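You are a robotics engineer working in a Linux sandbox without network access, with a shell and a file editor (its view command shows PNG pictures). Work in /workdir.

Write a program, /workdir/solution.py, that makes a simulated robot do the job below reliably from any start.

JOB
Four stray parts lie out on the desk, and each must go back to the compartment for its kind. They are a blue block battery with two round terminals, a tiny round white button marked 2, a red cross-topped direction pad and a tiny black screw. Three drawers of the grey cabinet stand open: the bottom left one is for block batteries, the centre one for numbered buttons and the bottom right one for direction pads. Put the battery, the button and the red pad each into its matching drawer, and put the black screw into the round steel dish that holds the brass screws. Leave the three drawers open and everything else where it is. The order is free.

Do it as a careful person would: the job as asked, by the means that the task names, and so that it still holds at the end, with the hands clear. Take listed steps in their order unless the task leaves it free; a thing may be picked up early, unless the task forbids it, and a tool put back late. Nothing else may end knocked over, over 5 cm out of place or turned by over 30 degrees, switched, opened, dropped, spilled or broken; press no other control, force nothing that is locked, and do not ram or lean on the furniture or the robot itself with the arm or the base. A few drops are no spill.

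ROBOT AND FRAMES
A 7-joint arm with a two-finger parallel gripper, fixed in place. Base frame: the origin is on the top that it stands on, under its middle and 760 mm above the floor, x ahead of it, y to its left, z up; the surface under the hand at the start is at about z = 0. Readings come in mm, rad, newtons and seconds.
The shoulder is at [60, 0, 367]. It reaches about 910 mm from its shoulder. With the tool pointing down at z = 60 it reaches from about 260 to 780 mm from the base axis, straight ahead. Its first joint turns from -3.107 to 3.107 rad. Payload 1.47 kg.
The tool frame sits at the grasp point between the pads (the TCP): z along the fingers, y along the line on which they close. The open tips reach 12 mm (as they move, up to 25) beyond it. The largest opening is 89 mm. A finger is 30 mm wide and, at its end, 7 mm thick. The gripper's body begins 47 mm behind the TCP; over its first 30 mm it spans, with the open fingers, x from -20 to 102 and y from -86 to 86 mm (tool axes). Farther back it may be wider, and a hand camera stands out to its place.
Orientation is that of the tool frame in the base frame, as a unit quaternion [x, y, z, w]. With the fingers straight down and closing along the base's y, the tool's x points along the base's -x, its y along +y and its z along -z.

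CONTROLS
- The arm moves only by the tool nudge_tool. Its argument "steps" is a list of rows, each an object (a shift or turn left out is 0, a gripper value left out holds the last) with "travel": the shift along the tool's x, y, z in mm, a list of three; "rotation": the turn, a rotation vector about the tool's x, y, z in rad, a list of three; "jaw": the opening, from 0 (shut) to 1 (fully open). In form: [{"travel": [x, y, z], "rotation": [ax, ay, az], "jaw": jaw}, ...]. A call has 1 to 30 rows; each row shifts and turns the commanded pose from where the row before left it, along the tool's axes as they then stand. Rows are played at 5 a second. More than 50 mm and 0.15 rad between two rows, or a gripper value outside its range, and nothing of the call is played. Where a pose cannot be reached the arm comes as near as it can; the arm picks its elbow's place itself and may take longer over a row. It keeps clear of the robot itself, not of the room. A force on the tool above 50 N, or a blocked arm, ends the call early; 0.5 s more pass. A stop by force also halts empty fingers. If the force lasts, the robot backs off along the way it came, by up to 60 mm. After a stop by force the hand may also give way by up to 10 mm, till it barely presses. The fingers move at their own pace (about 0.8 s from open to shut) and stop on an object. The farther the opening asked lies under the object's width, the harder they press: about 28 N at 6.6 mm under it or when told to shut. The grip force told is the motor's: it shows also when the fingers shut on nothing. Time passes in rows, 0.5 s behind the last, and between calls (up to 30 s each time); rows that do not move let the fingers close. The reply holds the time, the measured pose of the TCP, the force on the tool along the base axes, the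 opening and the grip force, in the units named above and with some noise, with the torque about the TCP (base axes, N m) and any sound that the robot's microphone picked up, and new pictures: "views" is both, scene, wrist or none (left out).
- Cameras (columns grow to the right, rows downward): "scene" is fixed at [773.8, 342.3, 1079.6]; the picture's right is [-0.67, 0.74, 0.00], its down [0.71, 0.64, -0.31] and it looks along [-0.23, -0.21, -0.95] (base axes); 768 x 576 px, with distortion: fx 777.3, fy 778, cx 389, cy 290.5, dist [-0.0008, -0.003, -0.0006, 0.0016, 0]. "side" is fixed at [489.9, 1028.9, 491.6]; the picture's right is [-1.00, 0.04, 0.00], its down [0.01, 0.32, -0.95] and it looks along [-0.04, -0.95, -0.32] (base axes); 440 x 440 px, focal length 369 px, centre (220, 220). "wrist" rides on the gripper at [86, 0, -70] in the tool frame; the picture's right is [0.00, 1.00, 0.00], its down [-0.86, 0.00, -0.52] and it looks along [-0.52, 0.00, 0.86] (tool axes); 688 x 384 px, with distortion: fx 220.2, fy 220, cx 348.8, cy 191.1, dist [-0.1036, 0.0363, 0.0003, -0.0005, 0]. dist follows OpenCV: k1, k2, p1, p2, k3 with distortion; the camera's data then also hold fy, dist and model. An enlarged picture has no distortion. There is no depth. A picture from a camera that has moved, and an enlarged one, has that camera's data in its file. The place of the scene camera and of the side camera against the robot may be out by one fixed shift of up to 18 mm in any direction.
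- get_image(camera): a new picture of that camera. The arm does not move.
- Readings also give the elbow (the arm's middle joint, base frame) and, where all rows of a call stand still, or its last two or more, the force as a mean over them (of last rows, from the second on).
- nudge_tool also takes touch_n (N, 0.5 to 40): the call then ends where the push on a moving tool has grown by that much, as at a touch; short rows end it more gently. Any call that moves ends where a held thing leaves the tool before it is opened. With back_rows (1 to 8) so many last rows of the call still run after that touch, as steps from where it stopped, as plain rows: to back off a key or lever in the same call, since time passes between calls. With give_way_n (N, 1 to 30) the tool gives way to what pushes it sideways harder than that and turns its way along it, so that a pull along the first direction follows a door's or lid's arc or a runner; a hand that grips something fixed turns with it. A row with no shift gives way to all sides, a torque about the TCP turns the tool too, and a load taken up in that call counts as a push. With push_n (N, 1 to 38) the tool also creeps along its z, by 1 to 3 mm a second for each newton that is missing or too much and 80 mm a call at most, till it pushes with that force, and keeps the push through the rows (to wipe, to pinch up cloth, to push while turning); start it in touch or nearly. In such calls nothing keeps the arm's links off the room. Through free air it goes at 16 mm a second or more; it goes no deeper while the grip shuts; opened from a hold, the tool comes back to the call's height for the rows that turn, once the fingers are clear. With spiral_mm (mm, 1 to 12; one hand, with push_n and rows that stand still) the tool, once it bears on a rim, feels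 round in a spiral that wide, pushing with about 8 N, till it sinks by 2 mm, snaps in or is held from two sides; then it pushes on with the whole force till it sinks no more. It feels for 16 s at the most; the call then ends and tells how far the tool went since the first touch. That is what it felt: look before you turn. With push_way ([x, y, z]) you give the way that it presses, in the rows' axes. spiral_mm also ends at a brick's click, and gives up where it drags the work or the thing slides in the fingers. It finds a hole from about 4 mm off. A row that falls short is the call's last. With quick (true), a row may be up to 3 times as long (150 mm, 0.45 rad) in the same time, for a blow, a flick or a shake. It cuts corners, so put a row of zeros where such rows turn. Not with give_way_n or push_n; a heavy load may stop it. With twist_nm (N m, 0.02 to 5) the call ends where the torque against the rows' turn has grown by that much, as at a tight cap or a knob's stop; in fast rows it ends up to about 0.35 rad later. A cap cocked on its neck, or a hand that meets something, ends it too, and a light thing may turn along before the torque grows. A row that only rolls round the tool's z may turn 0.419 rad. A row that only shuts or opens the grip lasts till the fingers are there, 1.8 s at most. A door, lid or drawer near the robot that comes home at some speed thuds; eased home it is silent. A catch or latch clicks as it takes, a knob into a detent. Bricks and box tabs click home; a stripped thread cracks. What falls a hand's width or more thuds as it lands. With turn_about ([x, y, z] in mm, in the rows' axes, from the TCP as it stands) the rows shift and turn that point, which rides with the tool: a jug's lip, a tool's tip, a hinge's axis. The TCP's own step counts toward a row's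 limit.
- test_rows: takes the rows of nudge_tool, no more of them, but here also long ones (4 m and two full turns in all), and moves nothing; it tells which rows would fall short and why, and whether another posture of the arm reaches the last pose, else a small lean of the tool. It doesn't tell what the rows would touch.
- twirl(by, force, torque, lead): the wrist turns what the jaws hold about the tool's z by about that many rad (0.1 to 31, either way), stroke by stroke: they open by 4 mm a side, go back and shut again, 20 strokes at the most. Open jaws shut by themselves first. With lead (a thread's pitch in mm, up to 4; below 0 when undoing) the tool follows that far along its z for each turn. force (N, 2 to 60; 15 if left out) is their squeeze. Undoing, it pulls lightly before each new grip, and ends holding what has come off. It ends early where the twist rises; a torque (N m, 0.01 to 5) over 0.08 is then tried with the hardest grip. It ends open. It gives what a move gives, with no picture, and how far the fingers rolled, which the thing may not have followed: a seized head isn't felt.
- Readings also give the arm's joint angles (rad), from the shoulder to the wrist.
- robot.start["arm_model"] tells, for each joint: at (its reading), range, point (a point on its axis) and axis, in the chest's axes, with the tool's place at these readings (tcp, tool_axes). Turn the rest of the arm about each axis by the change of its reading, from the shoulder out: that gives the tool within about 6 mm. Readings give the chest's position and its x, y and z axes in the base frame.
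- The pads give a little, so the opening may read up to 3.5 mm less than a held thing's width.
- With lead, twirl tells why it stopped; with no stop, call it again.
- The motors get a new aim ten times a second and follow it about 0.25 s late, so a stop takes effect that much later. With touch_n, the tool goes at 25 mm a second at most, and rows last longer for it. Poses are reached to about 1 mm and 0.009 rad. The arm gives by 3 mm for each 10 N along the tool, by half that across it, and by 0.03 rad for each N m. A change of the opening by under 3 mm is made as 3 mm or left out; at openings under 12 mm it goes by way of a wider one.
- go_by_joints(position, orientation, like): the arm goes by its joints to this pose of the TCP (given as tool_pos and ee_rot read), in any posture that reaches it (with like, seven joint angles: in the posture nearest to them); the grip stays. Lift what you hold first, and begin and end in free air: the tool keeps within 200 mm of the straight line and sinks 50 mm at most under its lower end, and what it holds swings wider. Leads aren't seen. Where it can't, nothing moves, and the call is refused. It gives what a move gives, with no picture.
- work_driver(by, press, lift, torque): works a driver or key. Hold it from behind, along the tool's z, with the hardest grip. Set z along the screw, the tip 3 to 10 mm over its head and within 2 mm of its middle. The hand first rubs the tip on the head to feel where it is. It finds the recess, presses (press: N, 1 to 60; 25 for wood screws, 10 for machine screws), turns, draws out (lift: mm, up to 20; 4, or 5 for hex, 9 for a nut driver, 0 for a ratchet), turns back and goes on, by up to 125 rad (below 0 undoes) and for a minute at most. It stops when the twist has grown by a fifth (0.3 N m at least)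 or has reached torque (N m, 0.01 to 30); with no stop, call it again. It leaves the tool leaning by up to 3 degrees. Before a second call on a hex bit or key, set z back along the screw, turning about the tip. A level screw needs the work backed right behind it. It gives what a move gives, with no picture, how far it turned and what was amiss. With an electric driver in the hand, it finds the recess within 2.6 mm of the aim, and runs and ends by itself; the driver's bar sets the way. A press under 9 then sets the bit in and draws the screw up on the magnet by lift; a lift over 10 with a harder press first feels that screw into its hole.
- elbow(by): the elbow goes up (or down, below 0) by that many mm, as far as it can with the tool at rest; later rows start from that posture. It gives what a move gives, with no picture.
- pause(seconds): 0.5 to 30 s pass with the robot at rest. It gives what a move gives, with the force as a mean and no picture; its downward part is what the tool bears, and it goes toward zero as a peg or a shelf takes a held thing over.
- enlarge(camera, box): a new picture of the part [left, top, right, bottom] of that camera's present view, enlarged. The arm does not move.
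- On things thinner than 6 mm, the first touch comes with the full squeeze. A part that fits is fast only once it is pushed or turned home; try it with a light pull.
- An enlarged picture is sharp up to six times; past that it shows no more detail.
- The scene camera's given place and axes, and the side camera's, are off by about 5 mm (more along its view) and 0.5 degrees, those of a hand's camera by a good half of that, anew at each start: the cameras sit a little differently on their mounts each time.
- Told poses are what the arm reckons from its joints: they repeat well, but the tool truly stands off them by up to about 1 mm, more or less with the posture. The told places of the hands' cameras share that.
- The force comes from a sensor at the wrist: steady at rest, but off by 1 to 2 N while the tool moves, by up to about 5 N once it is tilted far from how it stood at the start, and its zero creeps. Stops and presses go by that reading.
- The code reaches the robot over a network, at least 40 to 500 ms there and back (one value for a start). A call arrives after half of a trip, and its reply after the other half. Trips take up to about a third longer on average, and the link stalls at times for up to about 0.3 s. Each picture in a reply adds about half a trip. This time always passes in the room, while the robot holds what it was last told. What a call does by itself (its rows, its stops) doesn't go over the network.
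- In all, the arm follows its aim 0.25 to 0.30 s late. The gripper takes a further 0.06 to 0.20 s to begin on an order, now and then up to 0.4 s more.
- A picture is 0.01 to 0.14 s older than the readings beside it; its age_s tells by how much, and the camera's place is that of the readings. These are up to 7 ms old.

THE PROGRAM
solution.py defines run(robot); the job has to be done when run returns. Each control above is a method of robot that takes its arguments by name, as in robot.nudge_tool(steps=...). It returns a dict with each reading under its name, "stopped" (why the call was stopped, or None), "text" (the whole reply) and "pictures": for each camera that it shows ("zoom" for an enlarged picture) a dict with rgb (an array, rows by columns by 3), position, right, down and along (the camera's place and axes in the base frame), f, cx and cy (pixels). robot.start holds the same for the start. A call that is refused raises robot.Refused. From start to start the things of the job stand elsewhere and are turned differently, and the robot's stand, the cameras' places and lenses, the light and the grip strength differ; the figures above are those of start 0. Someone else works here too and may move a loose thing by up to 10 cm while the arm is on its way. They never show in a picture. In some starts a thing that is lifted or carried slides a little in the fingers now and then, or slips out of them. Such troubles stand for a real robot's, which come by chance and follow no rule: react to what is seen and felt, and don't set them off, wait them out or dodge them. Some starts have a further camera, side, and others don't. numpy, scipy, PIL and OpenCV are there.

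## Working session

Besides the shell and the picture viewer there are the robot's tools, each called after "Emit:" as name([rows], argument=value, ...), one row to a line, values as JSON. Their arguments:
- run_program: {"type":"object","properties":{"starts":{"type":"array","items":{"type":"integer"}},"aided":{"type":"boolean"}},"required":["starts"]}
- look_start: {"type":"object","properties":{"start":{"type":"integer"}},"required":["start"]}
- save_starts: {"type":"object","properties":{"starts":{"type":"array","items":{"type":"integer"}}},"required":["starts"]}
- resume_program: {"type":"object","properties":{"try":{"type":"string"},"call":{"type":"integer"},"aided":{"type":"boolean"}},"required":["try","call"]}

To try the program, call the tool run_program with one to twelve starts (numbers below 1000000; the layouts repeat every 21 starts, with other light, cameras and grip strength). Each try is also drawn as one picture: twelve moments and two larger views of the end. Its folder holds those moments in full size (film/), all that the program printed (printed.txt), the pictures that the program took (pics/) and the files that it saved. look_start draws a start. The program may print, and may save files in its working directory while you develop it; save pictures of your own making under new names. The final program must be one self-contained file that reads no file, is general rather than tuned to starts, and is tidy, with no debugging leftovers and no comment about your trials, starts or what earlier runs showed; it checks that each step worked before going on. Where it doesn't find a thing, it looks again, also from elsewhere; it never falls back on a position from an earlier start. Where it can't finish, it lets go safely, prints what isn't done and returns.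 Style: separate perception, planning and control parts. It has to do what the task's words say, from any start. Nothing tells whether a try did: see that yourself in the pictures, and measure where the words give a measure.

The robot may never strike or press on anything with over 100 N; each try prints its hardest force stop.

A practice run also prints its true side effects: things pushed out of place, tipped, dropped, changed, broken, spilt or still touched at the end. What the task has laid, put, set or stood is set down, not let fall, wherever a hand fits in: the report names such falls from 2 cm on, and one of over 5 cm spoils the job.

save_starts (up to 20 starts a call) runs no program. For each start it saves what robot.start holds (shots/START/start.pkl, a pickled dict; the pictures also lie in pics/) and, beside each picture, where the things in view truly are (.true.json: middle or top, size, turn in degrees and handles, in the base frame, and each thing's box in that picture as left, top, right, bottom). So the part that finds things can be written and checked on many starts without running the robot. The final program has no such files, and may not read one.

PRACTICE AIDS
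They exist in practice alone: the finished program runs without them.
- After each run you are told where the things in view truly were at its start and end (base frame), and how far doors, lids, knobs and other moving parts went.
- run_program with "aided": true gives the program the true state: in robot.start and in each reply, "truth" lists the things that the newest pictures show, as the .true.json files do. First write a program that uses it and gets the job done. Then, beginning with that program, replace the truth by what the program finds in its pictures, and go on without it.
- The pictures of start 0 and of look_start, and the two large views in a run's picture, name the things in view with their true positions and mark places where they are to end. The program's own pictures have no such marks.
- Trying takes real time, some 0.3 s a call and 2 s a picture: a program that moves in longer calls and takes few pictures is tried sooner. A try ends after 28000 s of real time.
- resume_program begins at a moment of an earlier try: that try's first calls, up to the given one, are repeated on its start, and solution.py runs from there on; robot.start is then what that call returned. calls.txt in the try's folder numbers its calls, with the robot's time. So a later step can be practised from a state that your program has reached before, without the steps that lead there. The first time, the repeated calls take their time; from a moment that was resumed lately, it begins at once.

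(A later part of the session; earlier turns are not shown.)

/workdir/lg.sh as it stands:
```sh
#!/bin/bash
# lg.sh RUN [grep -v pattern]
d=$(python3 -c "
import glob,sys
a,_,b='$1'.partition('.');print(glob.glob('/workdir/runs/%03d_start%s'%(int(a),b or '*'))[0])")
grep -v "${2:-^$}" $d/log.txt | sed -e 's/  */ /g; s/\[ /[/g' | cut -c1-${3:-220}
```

Emit:
run_program(starts=[0,13,18,11])

```text
start 0: the program ran to its end; ended at 676 s after 306 calls; force stops 0; side effects: none; picture: runs/018_start0/film.png
truly, at the start (base frame, mm): block battery middle [570.0, 398.0, 24.0], turned 11.0 degrees; bottom left spares cabinet drawer inside top [864.0, 198.0, 12.0], turned -135.0 degrees; face button middle [454.0, 144.0, 5.0], turned 61.0 degrees; middle middle spares cabinet drawer inside top [782.0, 116.0, 89.0], turned -135.0 degrees; red direction pad middle [591.0, 93.0, 4.0], turned -26.0 degrees; bottom right spares cabinet drawer inside top [700.0, 34.0, 12.0], turned -135.0 degrees; screw dish middle [245.0, 188.0, 12.0], turned 125.0 degrees; repair card middle [431.0, 460.0, 0.0], turned -135.0 degrees; rubber stamp middle [544.0, 573.0, 39.0], turned -135.0 degrees; open ink pad middle [601.0, 488.0, 6.0], turned -135.0 degrees
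truly, at the end (base frame, mm): block battery middle [843.0, 188.0, 25.0], turned 164.0 degrees; bottom left spares cabinet drawer inside top [865.0, 197.0, 12.0], turned -135.0 degrees; face button middle [766.0, 148.0, 94.0], turned 151.0 degrees; middle middle spares cabinet drawer inside top [782.0, 116.0, 89.0], turned -135.0 degrees; red direction pad middle [686.0, 41.0, 16.0], turned 17.0 degrees; bottom right spares cabinet drawer inside top [700.0, 34.0, 12.0], turned -135.0 degrees; small screw middle [241.0, 187.0, 16.0], turned 169.0 degrees; screw dish middle [245.0, 188.0, 12.0], turned 125.0 degrees; brass screw middle [246.0, 207.0, 16.0], turned -51.0 degrees; brass screw middle [232.0, 182.0, 16.0], turned 179.0 degrees; brass screw middle [255.0, 192.0, 16.0], turned 59.0 degrees; brass screw middle [244.0, 170.0, 16.0], turned 109.0 degrees; repair card middle [431.0, 460.0, 0.0], turned -135.0 degrees; white cell pack middle [511.0, 57.0, 5.0], turned -132.0 degrees; blue pry tool middle [362.0, -121.0, 4.0], turned -128.0 degrees; blue cell pack middle [544.0, 31.0, 5.0], turned -140.0 degrees
truly, parts that move: isopropyl alcohol spray trigger turns from 0 (shut) to 20 (open) degrees: -0 at the start, -0 to -0 on the way, -0 at the end; charge key slides from 0 (shut) to 2 (open) mm: -0 at the start, -0 to -0 on the way, -0 at the end; store key slides from 0 (shut) to 2 (open) mm: -0 at the start, -0 to -0 on the way, -0 at the end; top right spares cabinet drawer slides from 0 (shut) to 125 (open) mm: 0 at the start, 0 to 0 on the way, 0 at the end; bottom right spares cabinet drawer slides from 0 (shut) to 125 (open) mm: 120 at the start, 120 to 120 on the way, 120 at the end; middle middle spares cabinet drawer slides from 0 (shut) to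 125 (open) mm: 120 at the start, 120 to 120 on the way, 120 at the end; bottom left spares cabinet drawer slides from 0 (shut) to 125 (open) mm: 120 at the start, 119.3 to 120 on the way, 119.3 at the end; left trigger turns from 0 (shut) to 18 (open) degrees: -0 at the start, -0 to -0 on the way, -0 at the end
battery: it cannot be carried straight from where it lies
battery: it never lay where it had just been seen
battery: the part slipped out of the fingers
battery: put away
button: put away
pad: put away
screw: the part slipped out of the fingers
screw: put away
all four parts are put away
cpu 132

start 13: the program ran to its end; ended at 619 s after 286 calls; force stops 0; side effects: none; picture: runs/018_start13/film.png
truly, at the start (base frame, mm): block battery middle [665.0, 72.0, 24.0], turned 1.0 degrees; bottom left spares cabinet drawer inside top [794.0, 127.0, 12.0], turned -135.0 degrees; face button middle [501.0, 163.0, 5.0], turned 170.0 degrees; red direction pad middle [430.0, 44.0, 4.0], turned -172.0 degrees; bottom right spares cabinet drawer inside top [630.0, -37.0, 12.0], turned -135.0 degrees; screw dish middle [301.0, 62.0, 12.0], turned -3.0 degrees; repair card middle [361.0, 389.0, 0.0], turned -135.0 degrees; rubber stamp middle [474.0, 502.0, 39.0], turned -135.0 degrees
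truly, at the end (base frame, mm): block battery middle [812.0, 129.0, 36.0], turned 145.0 degrees; face button middle [689.0, 70.0, 94.0], turned -44.0 degrees; red direction pad middle [619.0, -29.0, 16.0], turned 150.0 degrees; small screw middle [298.0, 64.0, 16.0], turned 144.0 degrees; screw dish middle [301.0, 62.0, 12.0], turned -3.0 degrees; brass screw middle [288.0, 74.0, 16.0], turned -19.0 degrees; brass screw middle [304.0, 75.0, 16.0], turned 51.0 degrees; brass screw middle [298.0, 52.0, 16.0], turned -69.0 degrees; brass screw middle [315.0, 49.0, 16.0], turned -179.0 degrees; white cell pack middle [441.0, -13.0, 5.0], turned -132.0 degrees; blue cell pack middle [473.0, -40.0, 5.0], turned -140.0 degrees; repair card middle [361.0, 389.0, 0.0], turned -135.0 degrees; black cell pack middle [506.0, -67.0, 5.0], turned -129.0 degrees; blue pry tool middle [291.0, -191.0, 4.0], turned -128.0 degrees; open ink pad middle [530.0, 417.0, 6.0], turned -135.0 degrees; bottom right spares cabinet drawer middle [629.0, -36.0, 30.0], slid to 120.0 (shut 0.0, open 125.0)
truly, parts that move: top right spares cabinet drawer slides from 0 (shut) to 125 (open) mm: 0 at the start, 0 to 0 on the way, 0 at the end; middle middle spares cabinet drawer slides from 0 (shut) to 125 (open) mm: 120 at the start, 120 to 120 on the way, 120 at the end; bottom right spares cabinet drawer slides from 0 (shut) to 125 (open) mm: 120 at the start, 120 to 120 on the way, 120 at the end; middle right spares cabinet drawer slides from 0 (shut) to 125 (open) mm: 0 at the start, 0 to 0 on the way, 0 at the end; isopropyl alcohol spray trigger turns from 0 (shut) to 20 (open) degrees: -0 at the start, -0 to -0 on the way, -0 at the end; charge key slides from 0 (shut) to 2 (open) mm: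 -0 at the start, -0 to -0 on the way, -0 at the end; top middle spares cabinet drawer slides from 0 (shut) to 125 (open) mm: 0 at the start, 0 to 0 on the way, 0 at the end; bottom left spares cabinet drawer slides from 0 (shut) to 125 (open) mm: 120 at the start, 120 to 120 on the way, 120 at the end
battery: it cannot be carried straight from where it lies
battery: it cannot be carried straight from where it lies
battery: put away
button: put away
pad: the part slipped out of the fingers
pad: put away
screw: put away
all four parts are put away
cpu 104

start 18: the program ran to its end; ended at 1393 s after 596 calls; force stops 2, the hardest at 50 N; side effects: none; picture: runs/018_start18/film.png
truly, at the start (base frame, mm): block battery middle [689.0, 17.0, 24.0], turned -74.0 degrees; bottom left spares cabinet drawer inside top [794.0, 127.0, 12.0], turned -135.0 degrees; face button middle [499.0, 161.0, 5.0], turned 136.0 degrees; middle middle spares cabinet drawer inside top [712.0, 45.0, 89.0], turned -135.0 degrees; red direction pad middle [460.0, 61.0, 4.0], turned 39.0 degrees; bottom right spares cabinet drawer inside top [630.0, -37.0, 12.0], turned -135.0 degrees; screw dish middle [279.0, 184.0, 12.0], turned -56.0 degrees; open ink pad middle [530.0, 417.0, 6.0], turned -135.0 degrees; middle middle spares cabinet drawer middle [711.0, 46.0, 107.0], slid to 120.0 (shut 0.0, open 125.0); repair card middle [361.0, 389.0, 0.0], turned -135.0 degrees
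truly, at the end (base frame, mm): block battery middle [689.0, 17.0, 24.0], turned -74.0 degrees; red direction pad middle [631.0, -35.0, 16.0], turned 167.0 degrees; small screw middle [281.0, 145.0, 16.0], turned -125.0 degrees; screw dish middle [279.0, 184.0, 12.0], turned -56.0 degrees; brass screw middle [280.0, 201.0, 16.0], turned -72.0 degrees; brass screw middle [268.0, 180.0, 16.0], turned -122.0 degrees; brass screw middle [291.0, 189.0, 16.0], turned -2.0 degrees; brass screw middle [277.0, 165.0, 16.0], turned 128.0 degrees; repair card middle [361.0, 389.0, 0.0], turned -135.0 degrees; white cell pack middle [441.0, -13.0, 5.0], turned -132.0 degrees; open ink pad middle [530.0, 417.0, 6.0], turned -135.0 degrees; rubber stamp middle [474.0, 502.0, 39.0], turned -135.0 degrees; blue cell pack middle [473.0, -40.0, 5.0], turned -140.0 degrees; black cell pack middle [506.0, -67.0, 5.0], turned -129.0 degrees
truly, parts that move: middle middle spares cabinet drawer slides from 0 (shut) to 125 (open) mm: 120 at the start, 9.5 to 121.3 on the way, 117.9 at the end; top right spares cabinet drawer slides from 0 (shut) to 125 (open) mm: 0 at the start, 0 to 0 on the way, 0 at the end; bottom right spares cabinet drawer slides from 0 (shut) to 125 (open) mm: 120 at the start, 120 to 120 on the way, 120 at the end; middle right spares cabinet drawer slides from 0 (shut) to 125 (open) mm: 0 at the start, 0 to 0 on the way, 0 at the end; charge key slides from 0 (shut) to 2 (open) mm: -0 at the start, -0 to -0 on the way, -0 at the end; top middle spares cabinet drawer slides from 0 (shut) to 125 (open) mm: 0 at the start, 0 to 0 on the way, 0 at the end; bottom left spares cabinet drawer slides from 0 (shut) to 125 (open) mm: 120 at the start, 120 to 120 on the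 way, 120 at the end; top left spares cabinet drawer slides from 0 (shut) to 125 (open) mm: 0 at the start, 0 to 0 on the way, 0 at the end
battery: it cannot be carried straight from where it lies
drawer: the arm did not get where it was sent
drawer: the arm did not get where it was sent
battery: no clear way leads to a drawer's handle
battery: it cannot be carried straight from where it lies
battery: no clear way leads to a drawer's handle
battery: it cannot be carried straight from where it lies
battery: no clear way leads to a drawer's handle
battery: it cannot be carried straight from where it lies
battery: no clear way leads to a drawer's handle
battery: it cannot be carried straight from where it lies
battery: no clear way leads to a drawer's handle
battery: it cannot be carried straight from where it lies
drawer: the arm did not get where it was sent
battery: no clear way leads to a drawer's handle
button: put away
pad: put away
screw: the part slipped out of the fingers
screw: the fingers closed to 0.0 mm instead of 4 mm
screw: the fingers closed to 0.0 mm instead of 4 mm
screw: the fingers closed to 0.0 mm instead of 4 mm
screw: the fingers closed to 0.0 mm instead of 4 mm
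screw: the part slipped out of the fingers
screw: put away
not done: battery
cpu 149

start 11: the program ran to its end; ended at 359 s after 166 calls; force stops 0; side effects: none; picture: runs/018_start11/film.png
truly, at the start (base frame, mm): block battery middle [203.0, -422.0, 24.0], turned -170.0 degrees; bottom left spares cabinet drawer inside top [233.0, -829.0, 12.0], turned 135.0 degrees; face button middle [217.0, -460.0, 5.0], turned 29.0 degrees; middle middle spares cabinet drawer inside top [151.0, -747.0, 89.0], turned 135.0 degrees; red direction pad middle [139.0, -419.0, 4.0], turned 76.0 degrees; bottom right spares cabinet drawer inside top [69.0, -665.0, 12.0], turned 135.0 degrees; screw dish middle [185.0, -104.0, 12.0], turned -46.0 degrees; repair card middle [495.0, -396.0, 0.0], turned 135.0 degrees; white cell pack middle [93.0, -476.0, 5.0], turned 138.0 degrees
truly, at the end (base frame, mm): block battery middle [224.0, -814.0, 25.0], turned 97.0 degrees; bottom left spares cabinet drawer inside top [234.0, -829.0, 12.0], turned 135.0 degrees; face button middle [174.0, -724.0, 94.0], turned 111.0 degrees; middle middle spares cabinet drawer inside top [151.0, -747.0, 89.0], turned 135.0 degrees; red direction pad middle [75.0, -675.0, 16.0], turned -97.0 degrees; bottom right spares cabinet drawer inside top [69.0, -665.0, 12.0], turned 135.0 degrees; small screw middle [182.0, -100.0, 16.0], turned 92.0 degrees; screw dish middle [185.0, -104.0, 12.0], turned -46.0 degrees; brass screw middle [183.0, -86.0, 16.0], turned -62.0 degrees; brass screw middle [196.0, -96.0, 16.0], turned 8.0 degrees; brass screw middle [175.0, -109.0, 16.0], turned -112.0 degrees; brass screw middle [186.0, -123.0, 16.0], turned 138.0 degrees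; pouch battery middle [-143.0, -207.0, 13.0], turned 163.0 degrees; black precision screwdriver middle [-165.0, -113.0, 9.0], turned 26.0 degrees; grey-faced rumble motor middle [-156.0, -181.0, 12.0], turned 139.0 degrees; silver-faced rumble motor middle [-136.0, -233.0, 12.0], turned 131.0 degrees
truly, parts that move: charge key slides from 0 (shut) to 2 (open) mm: -0 at the start, -0 to -0 on the way, -0 at the end; isopropyl alcohol spray trigger turns from 0 (shut) to 20 (open) degrees: -0 at the start, -0 to -0 on the way, -0 at the end; bottom right spares cabinet drawer slides from 0 (shut) to 125 (open) mm: 120 at the start, 120 to 120 on the way, 120 at the end; middle middle spares cabinet drawer slides from 0 (shut) to 125 (open) mm: 120 at the start, 120 to 120 on the way, 120 at the end; bottom left spares cabinet drawer slides from 0 (shut) to 125 (open) mm: 120 at the start, 120 to 120.8 on the way, 120.8 at the end; left trigger turns from 0 (shut) to 18 (open) degrees: -0 at the start, -0 to -0 on the way, -0 at the end; top middle spares cabinet drawer slides from 0 (shut) to 125 (open) mm: 0 at the start, 0 to 0 on the way, 0 at the end; top left spares cabinet drawer slides from 0 (shut) to 125 (open) mm: 0 at the start, 0 to 0 on the way, 0 at the end
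battery: put away
button: put away
pad: put away
screw: put away
all four parts are put away
cpu 44
```

```bash
cd /workdir && ./lg.sh 18.18 'find_\|fit_cab' 210 | awk '/LOOK 10 /,/LOOK 17 /' | head -90
```

```text
LOOK 10 look_into f 375 eye [29. -120. 265.] [-58. 2. 13.]
 measure_push 1.00 0.1s
 #37 nudge 18 [327.6 127.7 390.1] w 88.8 F [0.2 0.1 0.2] q [1. -0.4 -0.4 2.2 -0.2 1.3 1.7] 
 #38 go_by 0 [326.5 128.3 389.8] w 88.8 F [0.1 0.2 0.4] q [0.4 -0.3 0.1 2.2 0. 1.3 -0. ] 
 straighten None 0.5s
 #40 nudge 16 [179.3 93.2 109.3] w 88.8 F [-0.1 0.1 0.5] q [0.3 0.5 -0. 2. -0.4 0.8 -0.7] 
LOOK 11 inspect f 649 eye [235. 5. 148.] [77. -0. -20.]
 plan_transfer None 1.0s
PRINT battery: it cannot be carried straight from where it lies
 #43 nudge 16 [145.5 18.1 92.7] w 88.8 F [0. 0.2 0.2] q [0.1 0.6 0.2 1.9 -0.5 0.6 -1.7] 
LOOK 12 inspect f 824 eye [237. 14. 153.] [132. 1. -7.]
 plan_transfer None 1.0s
 #46 nudge 16 [327.2 128.7 390.6] w 88.8 F [-0.1 0.3 0.1] q [0. -0.4 0.4 2.2 0.1 1.3 -1.9] 
 #47 go_by 0 [326.1 128.3 389.9] w 88.8 F [0. 0.3 0.2] q [0.4 -0.3 0.1 2.2 0. 1.3 -0. ] 
 straighten None 0.6s
 #49 nudge 23 [326.3 128.4 390. ] w 88.8 F [-0.1 0.3 0.5] q [0.6 -0.3 -0.1 2.2 -0. 1.3 -1.8] 
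 #50 nudge 15 [326.3 128.6 389.3] w 88.8 F [0. -0.2 0. ] q [0.6 -0.2 0.5 2.4 -1. 1.5 -1. ] 
 #52 nudge 15 [147.5 -1.1 146.7] w 88.8 F [-0.1 -0.1 0.1] q [0.4 0.7 0.2 2. -1.6 1.2 -0.6] 
 #53 nudge 3 [147.4 0. 123.5] w 88.8 F [-0.1 -0.2 0.3] q [0.4 0.7 0.2 1.9 -1.6 1.2 -0.5] 
 #54 nudge 8 3.0 [102.4 -0. 123.5] w 88.8 F [-0.1 0. 0.1] q [0.4 0.8 0.2 1.9 -1.7 1.1 -0.6] 
 #55 nudge 1 [102.3 0.6 123.5] w 67.2 F [-0.3 -0.3 0.4] q [0.4 0.8 0.2 1.9 -1.7 1.1 -0.6] 
 #56 nudge 17 [48.4 0.5 123.6] w 67.2 F [-0.8 -1.4 -0.1] q [0.3 0.8 0.1 1.8 -1.7 1.1 -0.6] 
 #57 nudge 17 [-5.2 0.5 123.9] w 67.2 F [-1. -0.9 0.3] q [0.2 0.8 0.1 1.7 -1.8 1. -0.6] 
PRINT drawer: the arm did not get where it was sent
 #58 nudge 1 [-4.9 -0.1 123.8] w 88.8 F [0. 0.1 0.1] q [0.2 0.8 0.1 1.7 -1.8 0.9 -0.6] 
 #59 nudge 13 [148.2 -0.4 123.6] w 88.8 F [0.1 -0.1 0. ] q [0.4 0.7 0.2 2. -1.6 1.2 -0.5] 
 #61 nudge 5 [135.5 -0.4 178.7] w 88.8 F [0. -0.1 -0.1] q [0.4 0.6 0.2 2. -1.6 1.1 -0.6] 
 #62 nudge 23 [128.1 1.9 203.7] w 88.8 F [0. 0.5 0.5] q [0.3 1. 0.2 0.9 -0.6 1.8 -0.5] 
 #63 nudge 23 [121.3 4.7 228.5] w 88.8 F [0. 0.6 0.6] q [0. 0.7 0.2 1.4 -0. 1.3 0.6] 
 #64 nudge 23 [114.5 6.3 252.9] w 88.8 F [-0.1 0.6 0.5] q [0.3 0.5 -0.1 1.6 -0.1 1.2 2. ] 
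 #65 nudge 5 [75.4 -52.3 252.2] w 88.8 F [-0.2 0.4 0.3] q [0.3 0.8 -0.1 1.1 -0.1 1.3 2. ] 
LOOK 13 look_into f 360 eye [29. -1. 339.] [-96. -1. 12.]
 measure_push 106.00 0.1s
 #68 nudge 28 [106.5 -19. 175.2] w 88.8 F [-0.1 0.8 0.4] q [-0.1 0.6 0.4 1.7 -0.3 0.9 0. ] 
 #69 nudge 28 [137.3 16.6 97.1] w 88.8 F [-0.1 0.6 0.3] q [-0.3 0.7 0.6 1.9 -0.8 0.7 -1.6] 
LOOK 14 inspect f 804 eye [229. 25. 156.] [140. 0. -8.]
 plan_transfer None 1.1s
 #72 nudge 16 [327.2 128.9 389.3] w 88.8 F [-0.2 0.8 0.1] q [-0.5 -0.5 0.8 2.2 0.4 1.4 -2.3] 
 #73 go_by 0 [326.6 128.4 389.7] w 88.8 F [-0.1 0.5 0.4] q [0.4 -0.3 0.1 2.2 0. 1.3 -0. ] 
 straighten None 0.7s
 #75 nudge 23 [326.4 128.4 390.1] w 88.8 F [0. 0.6 0.4] q [0.6 -0.3 -0.1 2.2 -0. 1.3 -1.8] 
 #76 nudge 15 [326.8 128.4 389.7] w 88.8 F [0.1 0.1 0. ] q [0.6 -0.2 0.5 2.4 -1. 1.5 -1. ] 
 #78 nudge 17 [41.2 -1.7 145.1] w 88.8 F [0. 0.4 0.1] q [0.3 0.7 0.1 1.8 -1.7 1.1 -0.7] 
 #79 nudge 3 [42.9 -0.6 123.9] w 88.8 F [-0.3 0.3 -0.4] q [0.3 0.8 0.1 1.8 -1.7 1.1 -0.6] 
 #80 nudge 8 3.0 [-2.9 -0. 124.5] w 88.8 F [0. 0.3 0.2] q [0.2 0.8 0.1 1.7 -1.8 1. -0.7] 
 #81 nudge 1 [-3.3 0.3 124.3] w 67.2 F [-2.5 -1.8 0.8] q [0.2 0.8 0.1 1.7 -1.7 1. -0.7] 
 #82 nudge 30 [103.5 1.2 124.6] w 67.2 F [-2.2 -1.9 1.3] q [0.4 0.7 0.1 1.9 -1.7 1.1 -0.5] 
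PRINT drawer: the arm did not get where it was sent
 #83 nudge 1 [103.2 0.2 124.6] w 88.8 F [0. 0.2 0.1] q [0.4 0.7 0.1 1.9 -1.7 1.1 -0.5] 
 #84 nudge 5 [148.7 0. 124.1] w 88.8 F [0.1 0. 0.2] q [0.4 0.7 0.2 2. -1.7 1.2 -0.5] 
 #86 nudge 5 [136.4 0.6 178.7] w 88.8 F [0.1 0.1 0.2] q [0.4 0.6 0.2 2. -1.6 1.1 -0.6] 
 #87 nudge 23 [128.7 1.7 203.9] w 88.8 F [0.1 0.4 0.4] q [0.3 1. 0.2 0.9 -0.6 1.8 -0.5] 
 #88 nudge 23 [121.6 4.6 228.2] w 88.8 F [-0.1 0.6 0.7] q [0. 0.7 0.2 1.4 -0. 1.3 0.6] 
 #89 nudge 23 [115. 7.5 253.3] w 88.8 F [0. 0.5 0.5] q [0.3 0.5 -0.1 1.6 -0.2 1.2 2. ] 
 #90 nudge 5 [76.1 -52.7 253.3] w 88.8 F [-0.2 0.4 0.6] q [0.3 0.8 -0.1 1.1 -0.1 1.4 2. ] 
LOOK 15 look_into f 361 eye [29. -2. 340.] [-96. -1. 12.]
 measure_push 0.00 0.1s
PRINT battery: no clear way leads to a drawer's handle
 #93 nudge 15 [328. 128.4 388.7] w 88.8 F [0.1 0.5 0.3] q [0.4 -0.3 0.1 2.2 0. 1.3 2.2] 
 #94 go_by 0 [326.6 128.1 389.8] w 88.8 F [0.1 0.5 0.3] q [0.4 -0.3 0.1 2.2 0. 1.3 -0. ] 
 straighten None 0.5s
 #96 nudge 16 [73.1 -58.6 196.5] w 88.8 F [-0.1 0.4 0.3] q [0.3 0.7 -0.1 1.5 0. 0.8 0.1] 
LOOK 16 look_into f 389 eye [30. -118. 280.] [8. -1. 9.]
 measure_push -1.00 0.1s
 #99 nudge 26 [158.7 92.8 190.7] w 88.8 F [0. 0.3 0.6] q [0.4 0.4 0. 1.9 -0.6 1.1 -0.6] 
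 #100 nudge 5 [163.2 104.3 138.4] w 88.8 F [0. 0.4 0.6] q [0.4 0.5 0. 2. -0.6 1. -0.6] 
LOOK 17 inspect f 604 eye [230. 17. 150.] [82. -4. -34.]
```

```bash
cd /workdir && grep -n "force\|blocked" runs/018_start18/log.txt | cut -c1-250; ./lg.sh 18.0 '^    #\|fit_cab' 230 | awk '/LOOK 10 /,/PRINT battery: put/' | head -70
```

```text
503:    #462 nudge 10 2.5 [129.6 320.7  25.6] w 20.0 F [-0.5  1.2  0.8] q [-0.3  0.4 -0.   2.6  0.   0.1 -0.4] stopped in row 9: the force on the tool changed by as much as was asked; the commanded pos 
541:    #495 nudge 10 2.5 [353.4 282.7  27.8] w 20.0 F [-0.4  1.2  1.7] q [ 0.8  0.4 -0.5  2.9 -1.3 -0.   3. ] stopped in row 9: the force on the tool changed by as much as was asked; the commanded pos 
568:    #518 nudge 11 2.5 [355.  288.7  27.4] w 20.0 F [-0.4  1.6  1.3] q [ 0.9  0.4 -0.5  2.9 -1.1 -0.   3. ] stopped in row 9: the force on the tool changed by as much as was asked; the commanded pos 
570:    #520 nudge 1  [355.8 287.7  28.8] w 0.0 F [-0.5  2.2  5.9] q [ 1.   0.4 -0.6  2.9 -0.9 -0.   2.9] stopped in row 1: the force on the tool passed its limit at 50 N (the readings are from af 
595:    #541 nudge 12 2.5 [352.2 287.4  27.5] w 19.6 F [-0.4  1.6  0.8] q [ 0.8  0.4 -0.5  2.9 -1.3 -0.   3.1] stopped in row 11: the force on the tool changed by as much as was asked; the commanded po 
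622:    #564 nudge 10 2.5 [349.3 288.6  27.3] w 19.6 F [-0.1  2.1  1.2] q [ 0.9  0.4 -0.6  2.9 -1.3 -0.   3.1] stopped in row 9: the force on the tool changed by as much as was asked; the commanded pos 
649:    #587 nudge 10 2.5 [347.5 289.2  27.6] w 20.0 F [-0.3  1.5  0.7] q [ 0.9  0.4 -0.6  2.9 -1.2 -0.   3. ] stopped in row 9: the force on the tool changed by as much as was asked; the commanded pos 
651:    #589 nudge 1  [347.6 289.7  27.1] w 3.6 F [-0.3  1.9  0.3] q [ 1.   0.4 -0.7  2.9 -1.1 -0.1  2.9] stopped in row 1: the force on the tool passed its limit at 50 N (the readings are from af 
LOOK 10 look_into f 390 eye [32. -111. 278.] [374. -2. 10.]
 measure_push -2.00 0.1s
LOOK 11 inspect f 524 eye [360. -51. 214.] [368. 0. 2.]
 find_parts [Part(battery [568.6 398.5] yaw 11 h 45 q 1.00)] 0.2s
 straighten None 0.6s
 test_rows 12 row 11, 12 (row 11: the arm is stretched; short by 62.0 mm and 0.593 rad; another posture of the arm reaches the last pose)
 test_rows 12 row 11, 12 (row 11: the arm is stretched; short by 66.0 mm and 0.611 rad; another posture of the arm reaches the last pose)
 test_rows 12 row 11, 12 (row 11: the arm is stretched; short by 62.0 mm and 0.593 rad; another posture of the arm reaches the last pose)
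 test_rows 12 row 11, 12 (row 11: the arm is stretched; short by 66.0 mm and 0.611 rad; another posture of the arm reaches the last pose)
 straighten None 0.5s
 test_rows 10 row 8, 9, 10 (row 8: the arm is stretched; short by 51.0 mm and 0.541 rad; another posture of the arm reaches the last pose)
 test_rows 11 row 9, 10, 11 (row 9: the arm is stretched; short by 47.0 mm and 0.541 rad; another posture of the arm reaches the last pose)
 test_rows 10 row 8, 9, 10 (row 8: the arm is stretched; short by 51.0 mm and 0.541 rad; another posture of the arm reaches the last pose)
 test_rows 11 row 9, 10, 11 (row 9: the arm is stretched; short by 47.0 mm and 0.541 rad; another posture of the arm reaches the last pose)
 straighten None 0.6s
 test_rows 11 row 9, 10, 11 (row 9: the arm is stretched; short by 38.0 mm and 0.628 rad; another posture of the arm reaches the last pose)
 test_rows 12 row 10, 11, 12 (row 10: joint 1 at its end (1 is at the shoulder); short by 18.0 mm and 0.419 rad; another posture of the arm reaches the last pose)
 test_rows 12 row 10, 11, 12 (row 10: the arm is stretched; short by 38.0 mm and 0.628 rad; another posture of the arm reaches the last pose)
 test_rows 13 row 11, 12, 13 (row 11: joint 1 at its end (1 is at the shoulder); short by 18.0 mm and 0.419 rad; another posture of the arm reaches the last pose)
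 plan_transfer None 14.0s
PRINT battery: it cannot be carried straight from where it lies
LOOK 12 inspect f 509 eye [356. -45. 215.] [97. -0. 2.]
 find_parts [Part(battery [569.6 397. ] yaw 11 h 45 q 1.00)] 0.2s
 plan_transfer [Rel(b19 o0 w 26 gtilt 0 gcost 0 at [210. -0. 23.] [-147. 0. 0.] drop 14 h 0 sink 3 cost 0), Route([[286, 3, 141], [338, -47, 171], [350, -47, 116]]), Route([[350, -47, 51], [350, -47, 83], [330, 0, 78], [330, 0, 66
LOOK 13 look_again f 645 eye [425. -91. 186.] [101. -0. 0.]
 find_parts [Part(battery [568.7 396.7] yaw 162 h 45 q 0.93)] 0.2s
 look_again Part(battery [568.7 396.7] yaw 162 h 45 q 0.93) 0.3s
 plan_transfer [Rel(b19 o0 w 26 gtilt 0 gcost 0 at [210. -0. 23.] [-155. 0. 0.] drop 14 h 0 sink 3 cost 0), Route([[349, -47, 197], [350, -46, 196], [350, -46, 116]]), Route([[350, -46, 51], [350, -46, 83], [330, 0, 78], [330, 0, 
LOOK 14 look_again f 608 eye [394. -121. 186.] [72. 0. -0.]
 find_parts [Part(battery [568.7 398. ] yaw 15 h 45 q 1.00)] 0.2s
 look_again Part(battery [568.7 398. ] yaw 15 h 45 q 1.00) 0.3s
 plan_transfer [Rel(b19 o0 w 26 gtilt 0 gcost 0 at [210. 0. 23.] [-112. -0. -0.] drop 14 h 0 sink 3 cost 0), Route([[350, -47, 196], [351, -47, 196], [351, -47, 116]]), Route([[351, -47, 51], [351, -47, 86], [330, 0, 78], [330, 0,
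LOOK 15 look_again f 626 eye [429. -87. 186.] [105. -0. 0.]
 find_parts [Part(battery [569.3 396.1] yaw 163 h 45 q 0.96)] 0.2s
 look_again Part(battery [569.3 396.1] yaw 163 h 45 q 0.96) 0.3s
 plan_transfer [Rel(b19 o0 w 26 gtilt 0 gcost 0 at [210. -0. 23.] [-155. 0. 0.] drop 14 h 0 sink 3 cost 0), Route([[351, -48, 196], [349, -46, 196], [349, -46, 116]]), Route([[349, -46, 51], [349, -46, 83], [330, 0, 78], [330, 0, 
LOOK 16 look_again f 615 eye [396. -119. 186.] [73. 0. -0.]
 find_parts [Part(battery [568.7 397.9] yaw 17 h 45 q 1.00)] 0.2s
 look_again Part(battery [568.7 397.9] yaw 17 h 45 q 1.00) 0.3s
PRINT battery: it never lay where it had just been seen
 straighten None 0.5s
LOOK 17 look_into f 403 eye [37. -110. 284.] [16. 1. 10.]
 measure_push -2.00 0.1s
LOOK 18 inspect f 499 eye [357. -48. 217.] [17. 1. 1.]
 find_parts [Part(battery [568.6 398.1] yaw 10 h 45 q 1.00)] 0.2s
 straighten None 0.6s
 test_rows 10 row 8, 9, 10 (row 8: the arm is stretched; short by 35.0 mm and 0.541 rad; another posture of the arm reaches the last pose)
 test_rows 10 row 8, 9, 10 (row 8: joint 1 at its end (1 is at the shoulder); short by 12.0 mm and 0.192 rad; another posture of the arm reaches the last pose)
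 test_rows 11 row 9, 10, 11 (row 9: the arm is stretched; short by 35.0 mm and 0.541 rad; another posture of the arm reaches the last pose)
 test_rows 11 row 9, 10, 11 (row 9: joint 1 at its end (1 is at the shoulder); short by 12.0 mm and 0.192 rad; another posture of the arm reaches the last pose)
 straighten None 0.6s
 test_rows 13 row 11, 12, 13 (row 11: the arm is stretched; short by 47.0 mm and 0.611 rad; another posture of the arm reaches the last pose)
 test_rows 13 row 11, 12, 13 (row 11: the arm is stretched; short by 48.0 mm and 0.611 rad; another posture of the arm reaches the last pose)
 test_rows 12 row 10, 11, 12 (row 10: the arm is stretched; short by 47.0 mm and 0.611 rad; another posture of the arm reaches the last pose)
 test_rows 12 row 10, 11, 12 (row 10: the arm is stretched; short by 48.0 mm and 0.611 rad; another posture of the arm reaches the last pose)
 straighten None 0.6s
 plan_transfer [Rel(b11 o0 w 18 gtilt -50 gcost 33 at [53. -103. 58.] [5. 2. -54.] drop 37 h 23 sink 15 cost 64), Route([[342, 224, 389], [390, 10, 159], [384, 0, 104]]), Route([[356, -41, 62], [350, -51, 117], [113, -103, 157], [
LOOK 19 look_again f 816 eye [445. 92. 84.] [190. 0. -50.]
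 find_parts [Part(battery [574.1 398.9] yaw 12 h 45 q 1.00)] 0.1s
 look_again Part(battery [574.1 398.9] yaw 12 h 45 q 1.00) 0.2s
PRINT battery: the part slipped out of the fingers
 straighten None 0.6s
LOOK 20 has_arrived f 404 eye [38. -111. 283.] [16. 1. 10.]
 measure_push -2.00 0.1s
 newcomer_area 0.56 0.0s
LOOK 21 look_into f 399 eye [43. -116. 278.] [21. -2. 10.]
 measure_push -3.00 0.1s
LOOK 22 look_over f 334 eye [345. -57. 333.] [20. -1. 24.]
 find_parts [Part(battery [634.1 407.1] yaw 13 h 26 q 0.91)] 0.1s
 find_parts [Part(pad [589.5 95.3] yaw 98 h 8 q 1.00)] 0.0s
```

```bash
cd /workdir && sed -n 495,575p runs/018_start18/log.txt | grep -v "find_\|measure_d\|brass" | sed -e 's/  */ /g; s/\[ /[/g' | cut -c1-250
```

```text
 plan_transfer [Rel(b19 o0 w 4 gtilt 0 gcost 0 at [404. 206. 24.] [-60. -0. -0.] drop 7 h 7 sink 3 cost 6), Route([[218, 322, 125], [184, 321, 102], [129, 321, 90]]), Route([[129, 321, 25], [129, 321, 60], [289, 321, 60], [404, 206, 97], [404, 206, 4
 #457 nudge 1 [218.4 321.9 124.6] w 20.0 F [-0.3 1.3 0.3] q [-0.2 -0.1 0.1 2.8 -0.1 0.6 1. ] 
 #458 nudge 16 [183.8 320.9 101.3] w 20.0 F [-0.6 1.3 0.3] q [-0.2 0. 0. 2.8 -0. 0.3 -0.2] 
 #459 nudge 5 [128.3 321.4 89.3] w 20.0 F [-0.6 1.2 0.1] q [-0.3 0.2 0. 2.7 0. 0.3 -0.4] 
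LOOK 56 look_again f 1298 eye [73. 256. 161.] [5. 0. 0.]
 look_again Part(screw [396.9 -92.3] yaw 4 h 4 q 0.31) 0.1s
 #461 nudge 10 4.0 [129.1 320.8 31.4] w 20.0 F [-0.5 1.3 0.3] q [-0.3 0.4 0. 2.6 0. 0.1 -0.4] 
 #462 nudge 10 2.5 [129.6 320.7 25.6] w 20.0 F [-0.5 1.2 0.8] q [-0.3 0.4 -0. 2.6 0. 0.1 -0.4] stopped in row 9: the force on the tool changed by as much as was asked; the commanded pos 
 #463 nudge 6 [129.6 320.7 25.6] w 20.0 F [-2.3 1.7 6.1] q [-0.3 0.4 -0. 2.6 0. 0.1 -0.4] 
 #464 nudge 1 [128.8 319.7 24.7] w 4.0 F [-1.1 2.3 5. ] q [-0.3 0.4 -0. 2.6 0. 0.1 -0.3] 
 #465 nudge 5 [129.3 321.1 58.5] w 4.0 F [-0.4 1.5 0. ] q [-0.3 0.3 -0. 2.7 0. 0.2 -0.4] 
 #466 nudge 13 [288.8 319.6 58.1] w 4.0 F [-0.4 1.5 0.1] q [0.1 0.1 0. 3.1 0.1 -0.1 -0. ] 
 #467 nudge 27 [361.3 247.7 83. ] w 0.0 F [-0.3 1. 0.2] q [0.4 0. 0.1 3. -0. 0.1 -0.3] stopped in row 16: the held thing left the tool; the commanded pose is now the measured on 
PRINT screw: the part slipped out of the fingers
 #468 nudge 5 [361.7 247.9 117.7] w 0.0 F [-0.5 1.3 -0.1] q [0.4 -0.2 0.1 3. 0.1 0.3 -0.4] 
 #469 nudge 1 [361.6 247.8 117.6] w 88.4 F [-0.5 1.3 0.1] q [0.4 -0.2 0.1 3. 0.1 0.3 -0.4] 
 #471 nudge 5 [373.1 247.7 173.5] w 88.4 F [-0.7 1.3 0. ] q [0.4 -0.5 0.1 3. 0.1 0.6 -0.4] 
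 #472 nudge 23 [476.1 210.5 142.9] w 88.4 F [-0.7 1.2 -0.1] q [0. -0.3 1.1 2.8 0.1 0.6 1.7] 
LOOK 57 has_arrived f 359 eye [407. 200. 230.] [-42. -3. 12.]
 newcomer_area 3.00 0.0s
 #475 nudge 14 [326.9 127.8 389.7] w 88.4 F [-0.6 1.3 0. ] q [-0. -0.4 0.4 2.2 0.2 1.3 1.1] 
 #476 go_by 0 [327.3 127.7 390.1] w 88.4 F [-0.4 1.5 0. ] q [0.4 -0.3 0.1 2.2 0. 1.3 -0. ] 
 straighten None 0.5s
 #478 nudge 20 [474.7 208.7 152.2] w 88.4 F [-0.6 1.4 0. ] q [0.2 -0.3 1. 2.8 0.1 0.6 1.8] 
LOOK 58 inspect_dish f 366 eye [405. 207. 240.] [-48. -2. 12.]
 #481 nudge 13 [326.6 127.1 389.6] w 88.4 F [-0.7 1.3 -0.1] q [0.1 -0.4 0.4 2.2 0.1 1.3 1.2] 
 #482 go_by 0 [327.1 127.5 390.2] w 88.4 F [-0.5 1.7 0.1] q [0.4 -0.3 0.1 2.2 0. 1.3 -0. ] 
 straighten None 0.6s
 #484 nudge 24 [365.7 190. 239.6] w 88.4 F [-0.5 1.3 0.2] q [0. -0.5 0.7 2.7 0. 0.9 1.8] 
LOOK 59 look_over f 358 eye [308. 210. 332.] [-66. 0. 17.]
 #487 nudge 12 [435.6 241.1 133.8] w 88.4 F [-0.4 1.5 0.1] q [0.1 -0.2 0.6 2.8 0.4 0.7 1.8] 
LOOK 60 inspect f 729 eye [351. 272. 200.] [-79. -16. -2.]
 plan_transfer [Rel(b19 o0 w 4 gtilt 10 gcost 16 at [404. 206. 24.] [-189. -1. 10.] drop 7 h 7 sink 3 cost 21), Route([[436, 241, 134], [362, 276, 151], [362, 276, 91]]), Route([[353, 282, 27], [353, 282, 59], [400, 206, 99], [400, 206, 49]])] 2.7s
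 #490 nudge 1 [435.4 240.9 134. ] w 20.0 F [-0.4 1.6 0.2] q [0.1 -0.2 0.6 2.8 0.4 0.7 1.8] 
 #491 nudge 8 [361.9 275.2 151.2] w 20.0 F [-0.5 1.5 -0.1] q [0.1 -0.5 0.7 3. 0.3 0.6 1.9] 
 #492 nudge 5 [362.3 275.6 90.8] w 20.0 F [-0.4 1.4 -0.2] q [0.1 -0.1 0.4 3. -0.5 0.3 2.4] 
LOOK 61 look_again f 1301 eye [303. 317. 176.] [-81. -0. 10.]
 look_again Part(screw [263.3 96.1] yaw 101 h 4 q 0.94) 0.1s
 #494 nudge 10 4.0 [353.1 281.8 33.9] w 20.0 F [-0.3 1.5 0.2] q [0.5 0.3 -0.2 2.9 -1.3 0.1 3. ] 
 #495 nudge 10 2.5 [353.4 282.7 27.8] w 20.0 F [-0.4 1.2 1.7] q [0.8 0.4 -0.5 2.9 -1.3 -0. 3. ] stopped in row 9: the force on the tool changed by as much as was asked; the commanded pos 
 #496 nudge 6 [353.2 282.4 27.6] w 20.0 F [0.1 1.5 8.3] q [0.9 0.4 -0.6 2.9 -1.1 -0.1 2.9] 
 #497 nudge 1 [353.2 282.2 28.2] w 0.0 F [-1.1 1.1 12.9] q [1. 0.4 -0.6 2.9 -1.1 -0.1 2.9] 
 #498 nudge 1 [353.4 282.2 29. ] w 20.0 F [-0.5 1.5 0. ] q [0.9 0.4 -0.6 2.9 -1.1 -0. 2.9] 
 #499 nudge 7 [362.8 276. 87.2] w 20.0 F [-0.4 1.5 0. ] q [0.7 -0.1 -0.3 3. -0.6 0.3 2.5] 
PRINT screw: the fingers closed to 0.0 mm instead of 4 mm
 #500 nudge 3 [363. 275.9 99.2] w 20.0 F [-0.4 1.4 -0.1] q [0.8 -0.1 -0.3 3. -0.6 0.4 2.5] 
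 #501 nudge 1 [363.1 276. 99.1] w 88.4 F [-0.4 1.5 0. ] q [0.8 -0.1 -0.3 3. -0.6 0.4 2.5] 
 #503 nudge 5 [374. 267.5 177.9] w 88.4 F [-0.5 1.8 -0.1] q [0.9 -0.5 -0.3 3. -0.4 0.8 2.4] 
 #504 nudge 12 [326.6 127.4 389.8] w 88.4 F [-0.4 1.5 0. ] q [0.9 -0.4 -0.4 2.2 -0.1 1.3 2. ] 
 #505 go_by 0 [327.1 127.2 389.8] w 88.4 F [-0.3 1.5 0. ] q [0.4 -0.3 0.1 2.2 0. 1.3 -0. ] 
 straighten None 0.5s
 #507 nudge 21 [473.9 206.5 156.9] w 88.4 F [-0.4 1.4 0.1] q [0.2 -0.3 0.9 2.8 0.1 0.6 1.8] 
LOOK 62 inspect_dish f 380 eye [400. 211. 241.] [-52. -2. 9.]
 #510 nudge 13 [424. 230.3 131.3] w 88.4 F [-0.3 1.5 0.2] q [0. -0.1 0.7 2.8 0.4 0.7 1.9] 
LOOK 63 inspect f 786 eye [348. 271. 201.] [-85. -13. 0.]
 plan_transfer [Rel(b19 o0 w 4 gtilt 10 gcost 17 at [404. 207. 24.] [-189. -2. 10.] drop 7 h 7 sink 3 cost 22), Route([[424, 230, 131], [363, 282, 136], [363, 282, 91]]), Route([[354, 289, 27], [354, 289, 59], [400, 206, 99], [400, 206, 49]])] 2.5s
 #513 nudge 1 [424.1 230.1 131.4] w 20.0 F [-0.3 1.5 0.3] q [0. -0.1 0.7 2.8 0.4 0.7 1.9] 
 #514 nudge 7 [362.6 281.8 135.7] w 20.0 F [-0.5 1.4 -0.1] q [0. -0.4 0.7 3. 0.3 0.6 2. ] 
 #515 nudge 4 [362.6 281. 91.4] w 20.0 F [-0.3 1.5 0.1] q [0. -0.1 0.5 3. -0.3 0.3 2.4] 
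LOOK 64 look_again f 1301 eye [307. 327. 176.] [-87. -0. 10.]
 look_again Part(screw [258.2 92.5] yaw 96 h 4 q 0.99) 0.1s
 #517 nudge 10 4.0 [355.6 288.5 34.3] w 20.0 F [-0.3 1.6 0.1] q [0.7 0.3 -0.3 2.9 -1.2 0.1 3. ] 
 #518 nudge 11 2.5 [355. 288.7 27.4] w 20.0 F [-0.4 1.6 1.3] q [0.9 0.4 -0.5 2.9 -1.1 -0. 3. ] stopped in row 9: the force on the tool changed by as much as was asked; the commanded pos 
 #519 nudge 6 [354.9 288.7 27.4] w 20.0 F [-0.7 0.8 9.6] q [1. 0.4 -0.6 2.9 -0.9 -0. 2.9] 
 #520 nudge 1 [355.8 287.7 28.8] w 0.0 F [-0.5 2.2 5.9] q [1. 0.4 -0.6 2.9 -0.9 -0. 2.9] stopped in row 1: the force on the tool passed its limit at 50 N (the readings are from af 
 #521 nudge 1 [355.9 287.8 29. ] w 20.0 F [-0.3 1.5 0.1] q [1. 0.4 -0.6 2.9 -0.9 -0. 2.9] 
 #522 nudge 7 [361.9 281.7 90.3] w 20.0 F [-0.3 1.3 -0.1] q [0.8 -0.1 -0.3 3. -0.6 0.3 2.5] 
PRINT screw: the fingers closed to 0.0 mm instead of 4 mm
 #523 nudge 3 [361.6 281.6 101.4] w 20.0 F [-0.2 1.5 0. ] q [0.8 -0.2 -0.3 3. -0.6 0.4 2.5] 
 #524 nudge 1 [361.5 281.1 102. ] w 88.4 F [-0.4 1.6 0. ] q [0.8 -0.2 -0.3 3. -0.6 0.4 2.5] 
```

```bash
cd /workdir && for r in 0 13; do echo == $r; grep -B7 "PRINT.*slipped" runs/018_start$r/log.txt | sed -e 's/  */ /g; s/\[ /[/g' | cut -c1-230; done
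```

```text
== 0
LOOK 19 look_again f 816 eye [445. 92. 84.] [190. 0. -50.]
 find_parts [Part(battery [574.1 398.9] yaw 12 h 45 q 1.00)] 0.1s
 look_again Part(battery [574.1 398.9] yaw 12 h 45 q 1.00) 0.2s
 #139 nudge 11 4.0 [357.2 -39.1 65.9] w 33.1 F [-0.3 0.2 0.1] q [0.4 0.8 0.3 1.8 -2.2 0.7 -0.7] 
 #140 nudge 7 2.5 [353.8 -43.2 62.6] w 33.1 F [-0.1 0.4 -0.1] q [0.4 0.9 0.3 1.8 -2.2 0.7 -0.8] 
 #141 nudge 1 [353.8 -43.2 62.5] w 17.6 F [-0.1 0.5 0.1] q [0.4 0.9 0.3 1.8 -2.2 0.7 -0.8] 
 #142 nudge 6 [347.7 -52.4 117.7] w 0.0 F [-0.4 0.6 0. ] q [0.4 0.7 0.3 1.8 -2.1 0.6 -0.9] stopped in row 6: the held thing left the tool; the commanded pose is now the measured one 
PRINT battery: the part slipped out of the fingers
--
 find_parts [Part(screw [463.2 -19.7] yaw 7 h 4 q 1.00)] 0.1s
 look_again Part(screw [463.2 -19.7] yaw 7 h 4 q 1.00) 0.1s
 #263 nudge 10 4.0 [129.4 321.2 30.7] w 20.3 F [-0.3 0.4 -0.3] q [-0.1 0.5 0. 2.5 -0. 0.2 -0.1] 
 #264 nudge 10 2.5 [129.4 321.4 25.4] w 20.3 F [0.2 0.3 -0.2] q [-0.1 0.5 0. 2.5 -0. 0.2 -0.1] stopped in row 9: the force on the tool changed by as much as was asked; the commanded pos 
 #265 nudge 6 [129.1 320.6 25.3] w 20.3 F [-2.5 0.5 5. ] q [-0.1 0.5 0. 2.4 -0. 0.2 -0.1] 
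 #266 nudge 1 [128.6 320.7 25.2] w 3.6 F [-1.1 0.2 4.7] q [-0.1 0.5 0. 2.4 -0. 0.2 -0.1] 
 #267 nudge 10 [167. 321.7 28.2] w 0.0 F [-0.5 0.3 -0.9] q [0. 0.5 0. 2.5 -0. 0.1 -0. ] stopped in row 4: the held thing left the tool; the commanded pose is now the measured one 
PRINT screw: the part slipped out of the fingers
== 13
 #208 nudge 7 2.5 [199.1 200.7 26.1] w 41.2 F [0. 0.3 0.1] q [0.1 0.5 -0. 2.6 0. 0.1 1.1] 
 #209 nudge 1 [199. 200.7 26.3] w 24.0 F [0.1 0.2 0.6] q [0.1 0.5 -0. 2.6 0. 0.1 1.1] 
 #210 nudge 5 [198.8 200.5 61.1] w 24.0 F [-0.2 0.1 0.3] q [0.1 0.3 0. 2.6 -0. 0.2 1.1] 
 #211 nudge 6 [249.4 201.3 61.3] w 24.0 F [0. 0.1 0.2] q [0.2 0.3 0. 2.7 -0. 0.2 1.2] 
 #212 nudge 24 [233.3 182.1 75.1] w 24.0 F [-0.2 0. 0.3] q [-0.2 0.3 0.3 2.6 -0.2 0.3 0.3] 
 #213 nudge 24 [219.5 163.2 87.7] w 24.0 F [0.1 -0.3 0.7] q [-0.3 0.4 0.5 2.4 -0.4 0.6 -0.6] 
 #214 nudge 24 [204.3 143.2 102.4] w 0.0 F [-0.6 0.1 0.4] q [-0.3 0.4 0.6 2.3 -0.6 0.7 -1.3] stopped in row 24: the held thing left the tool; the commanded pose is now the measured on 
PRINT pad: the part slipped out of the fingers
```

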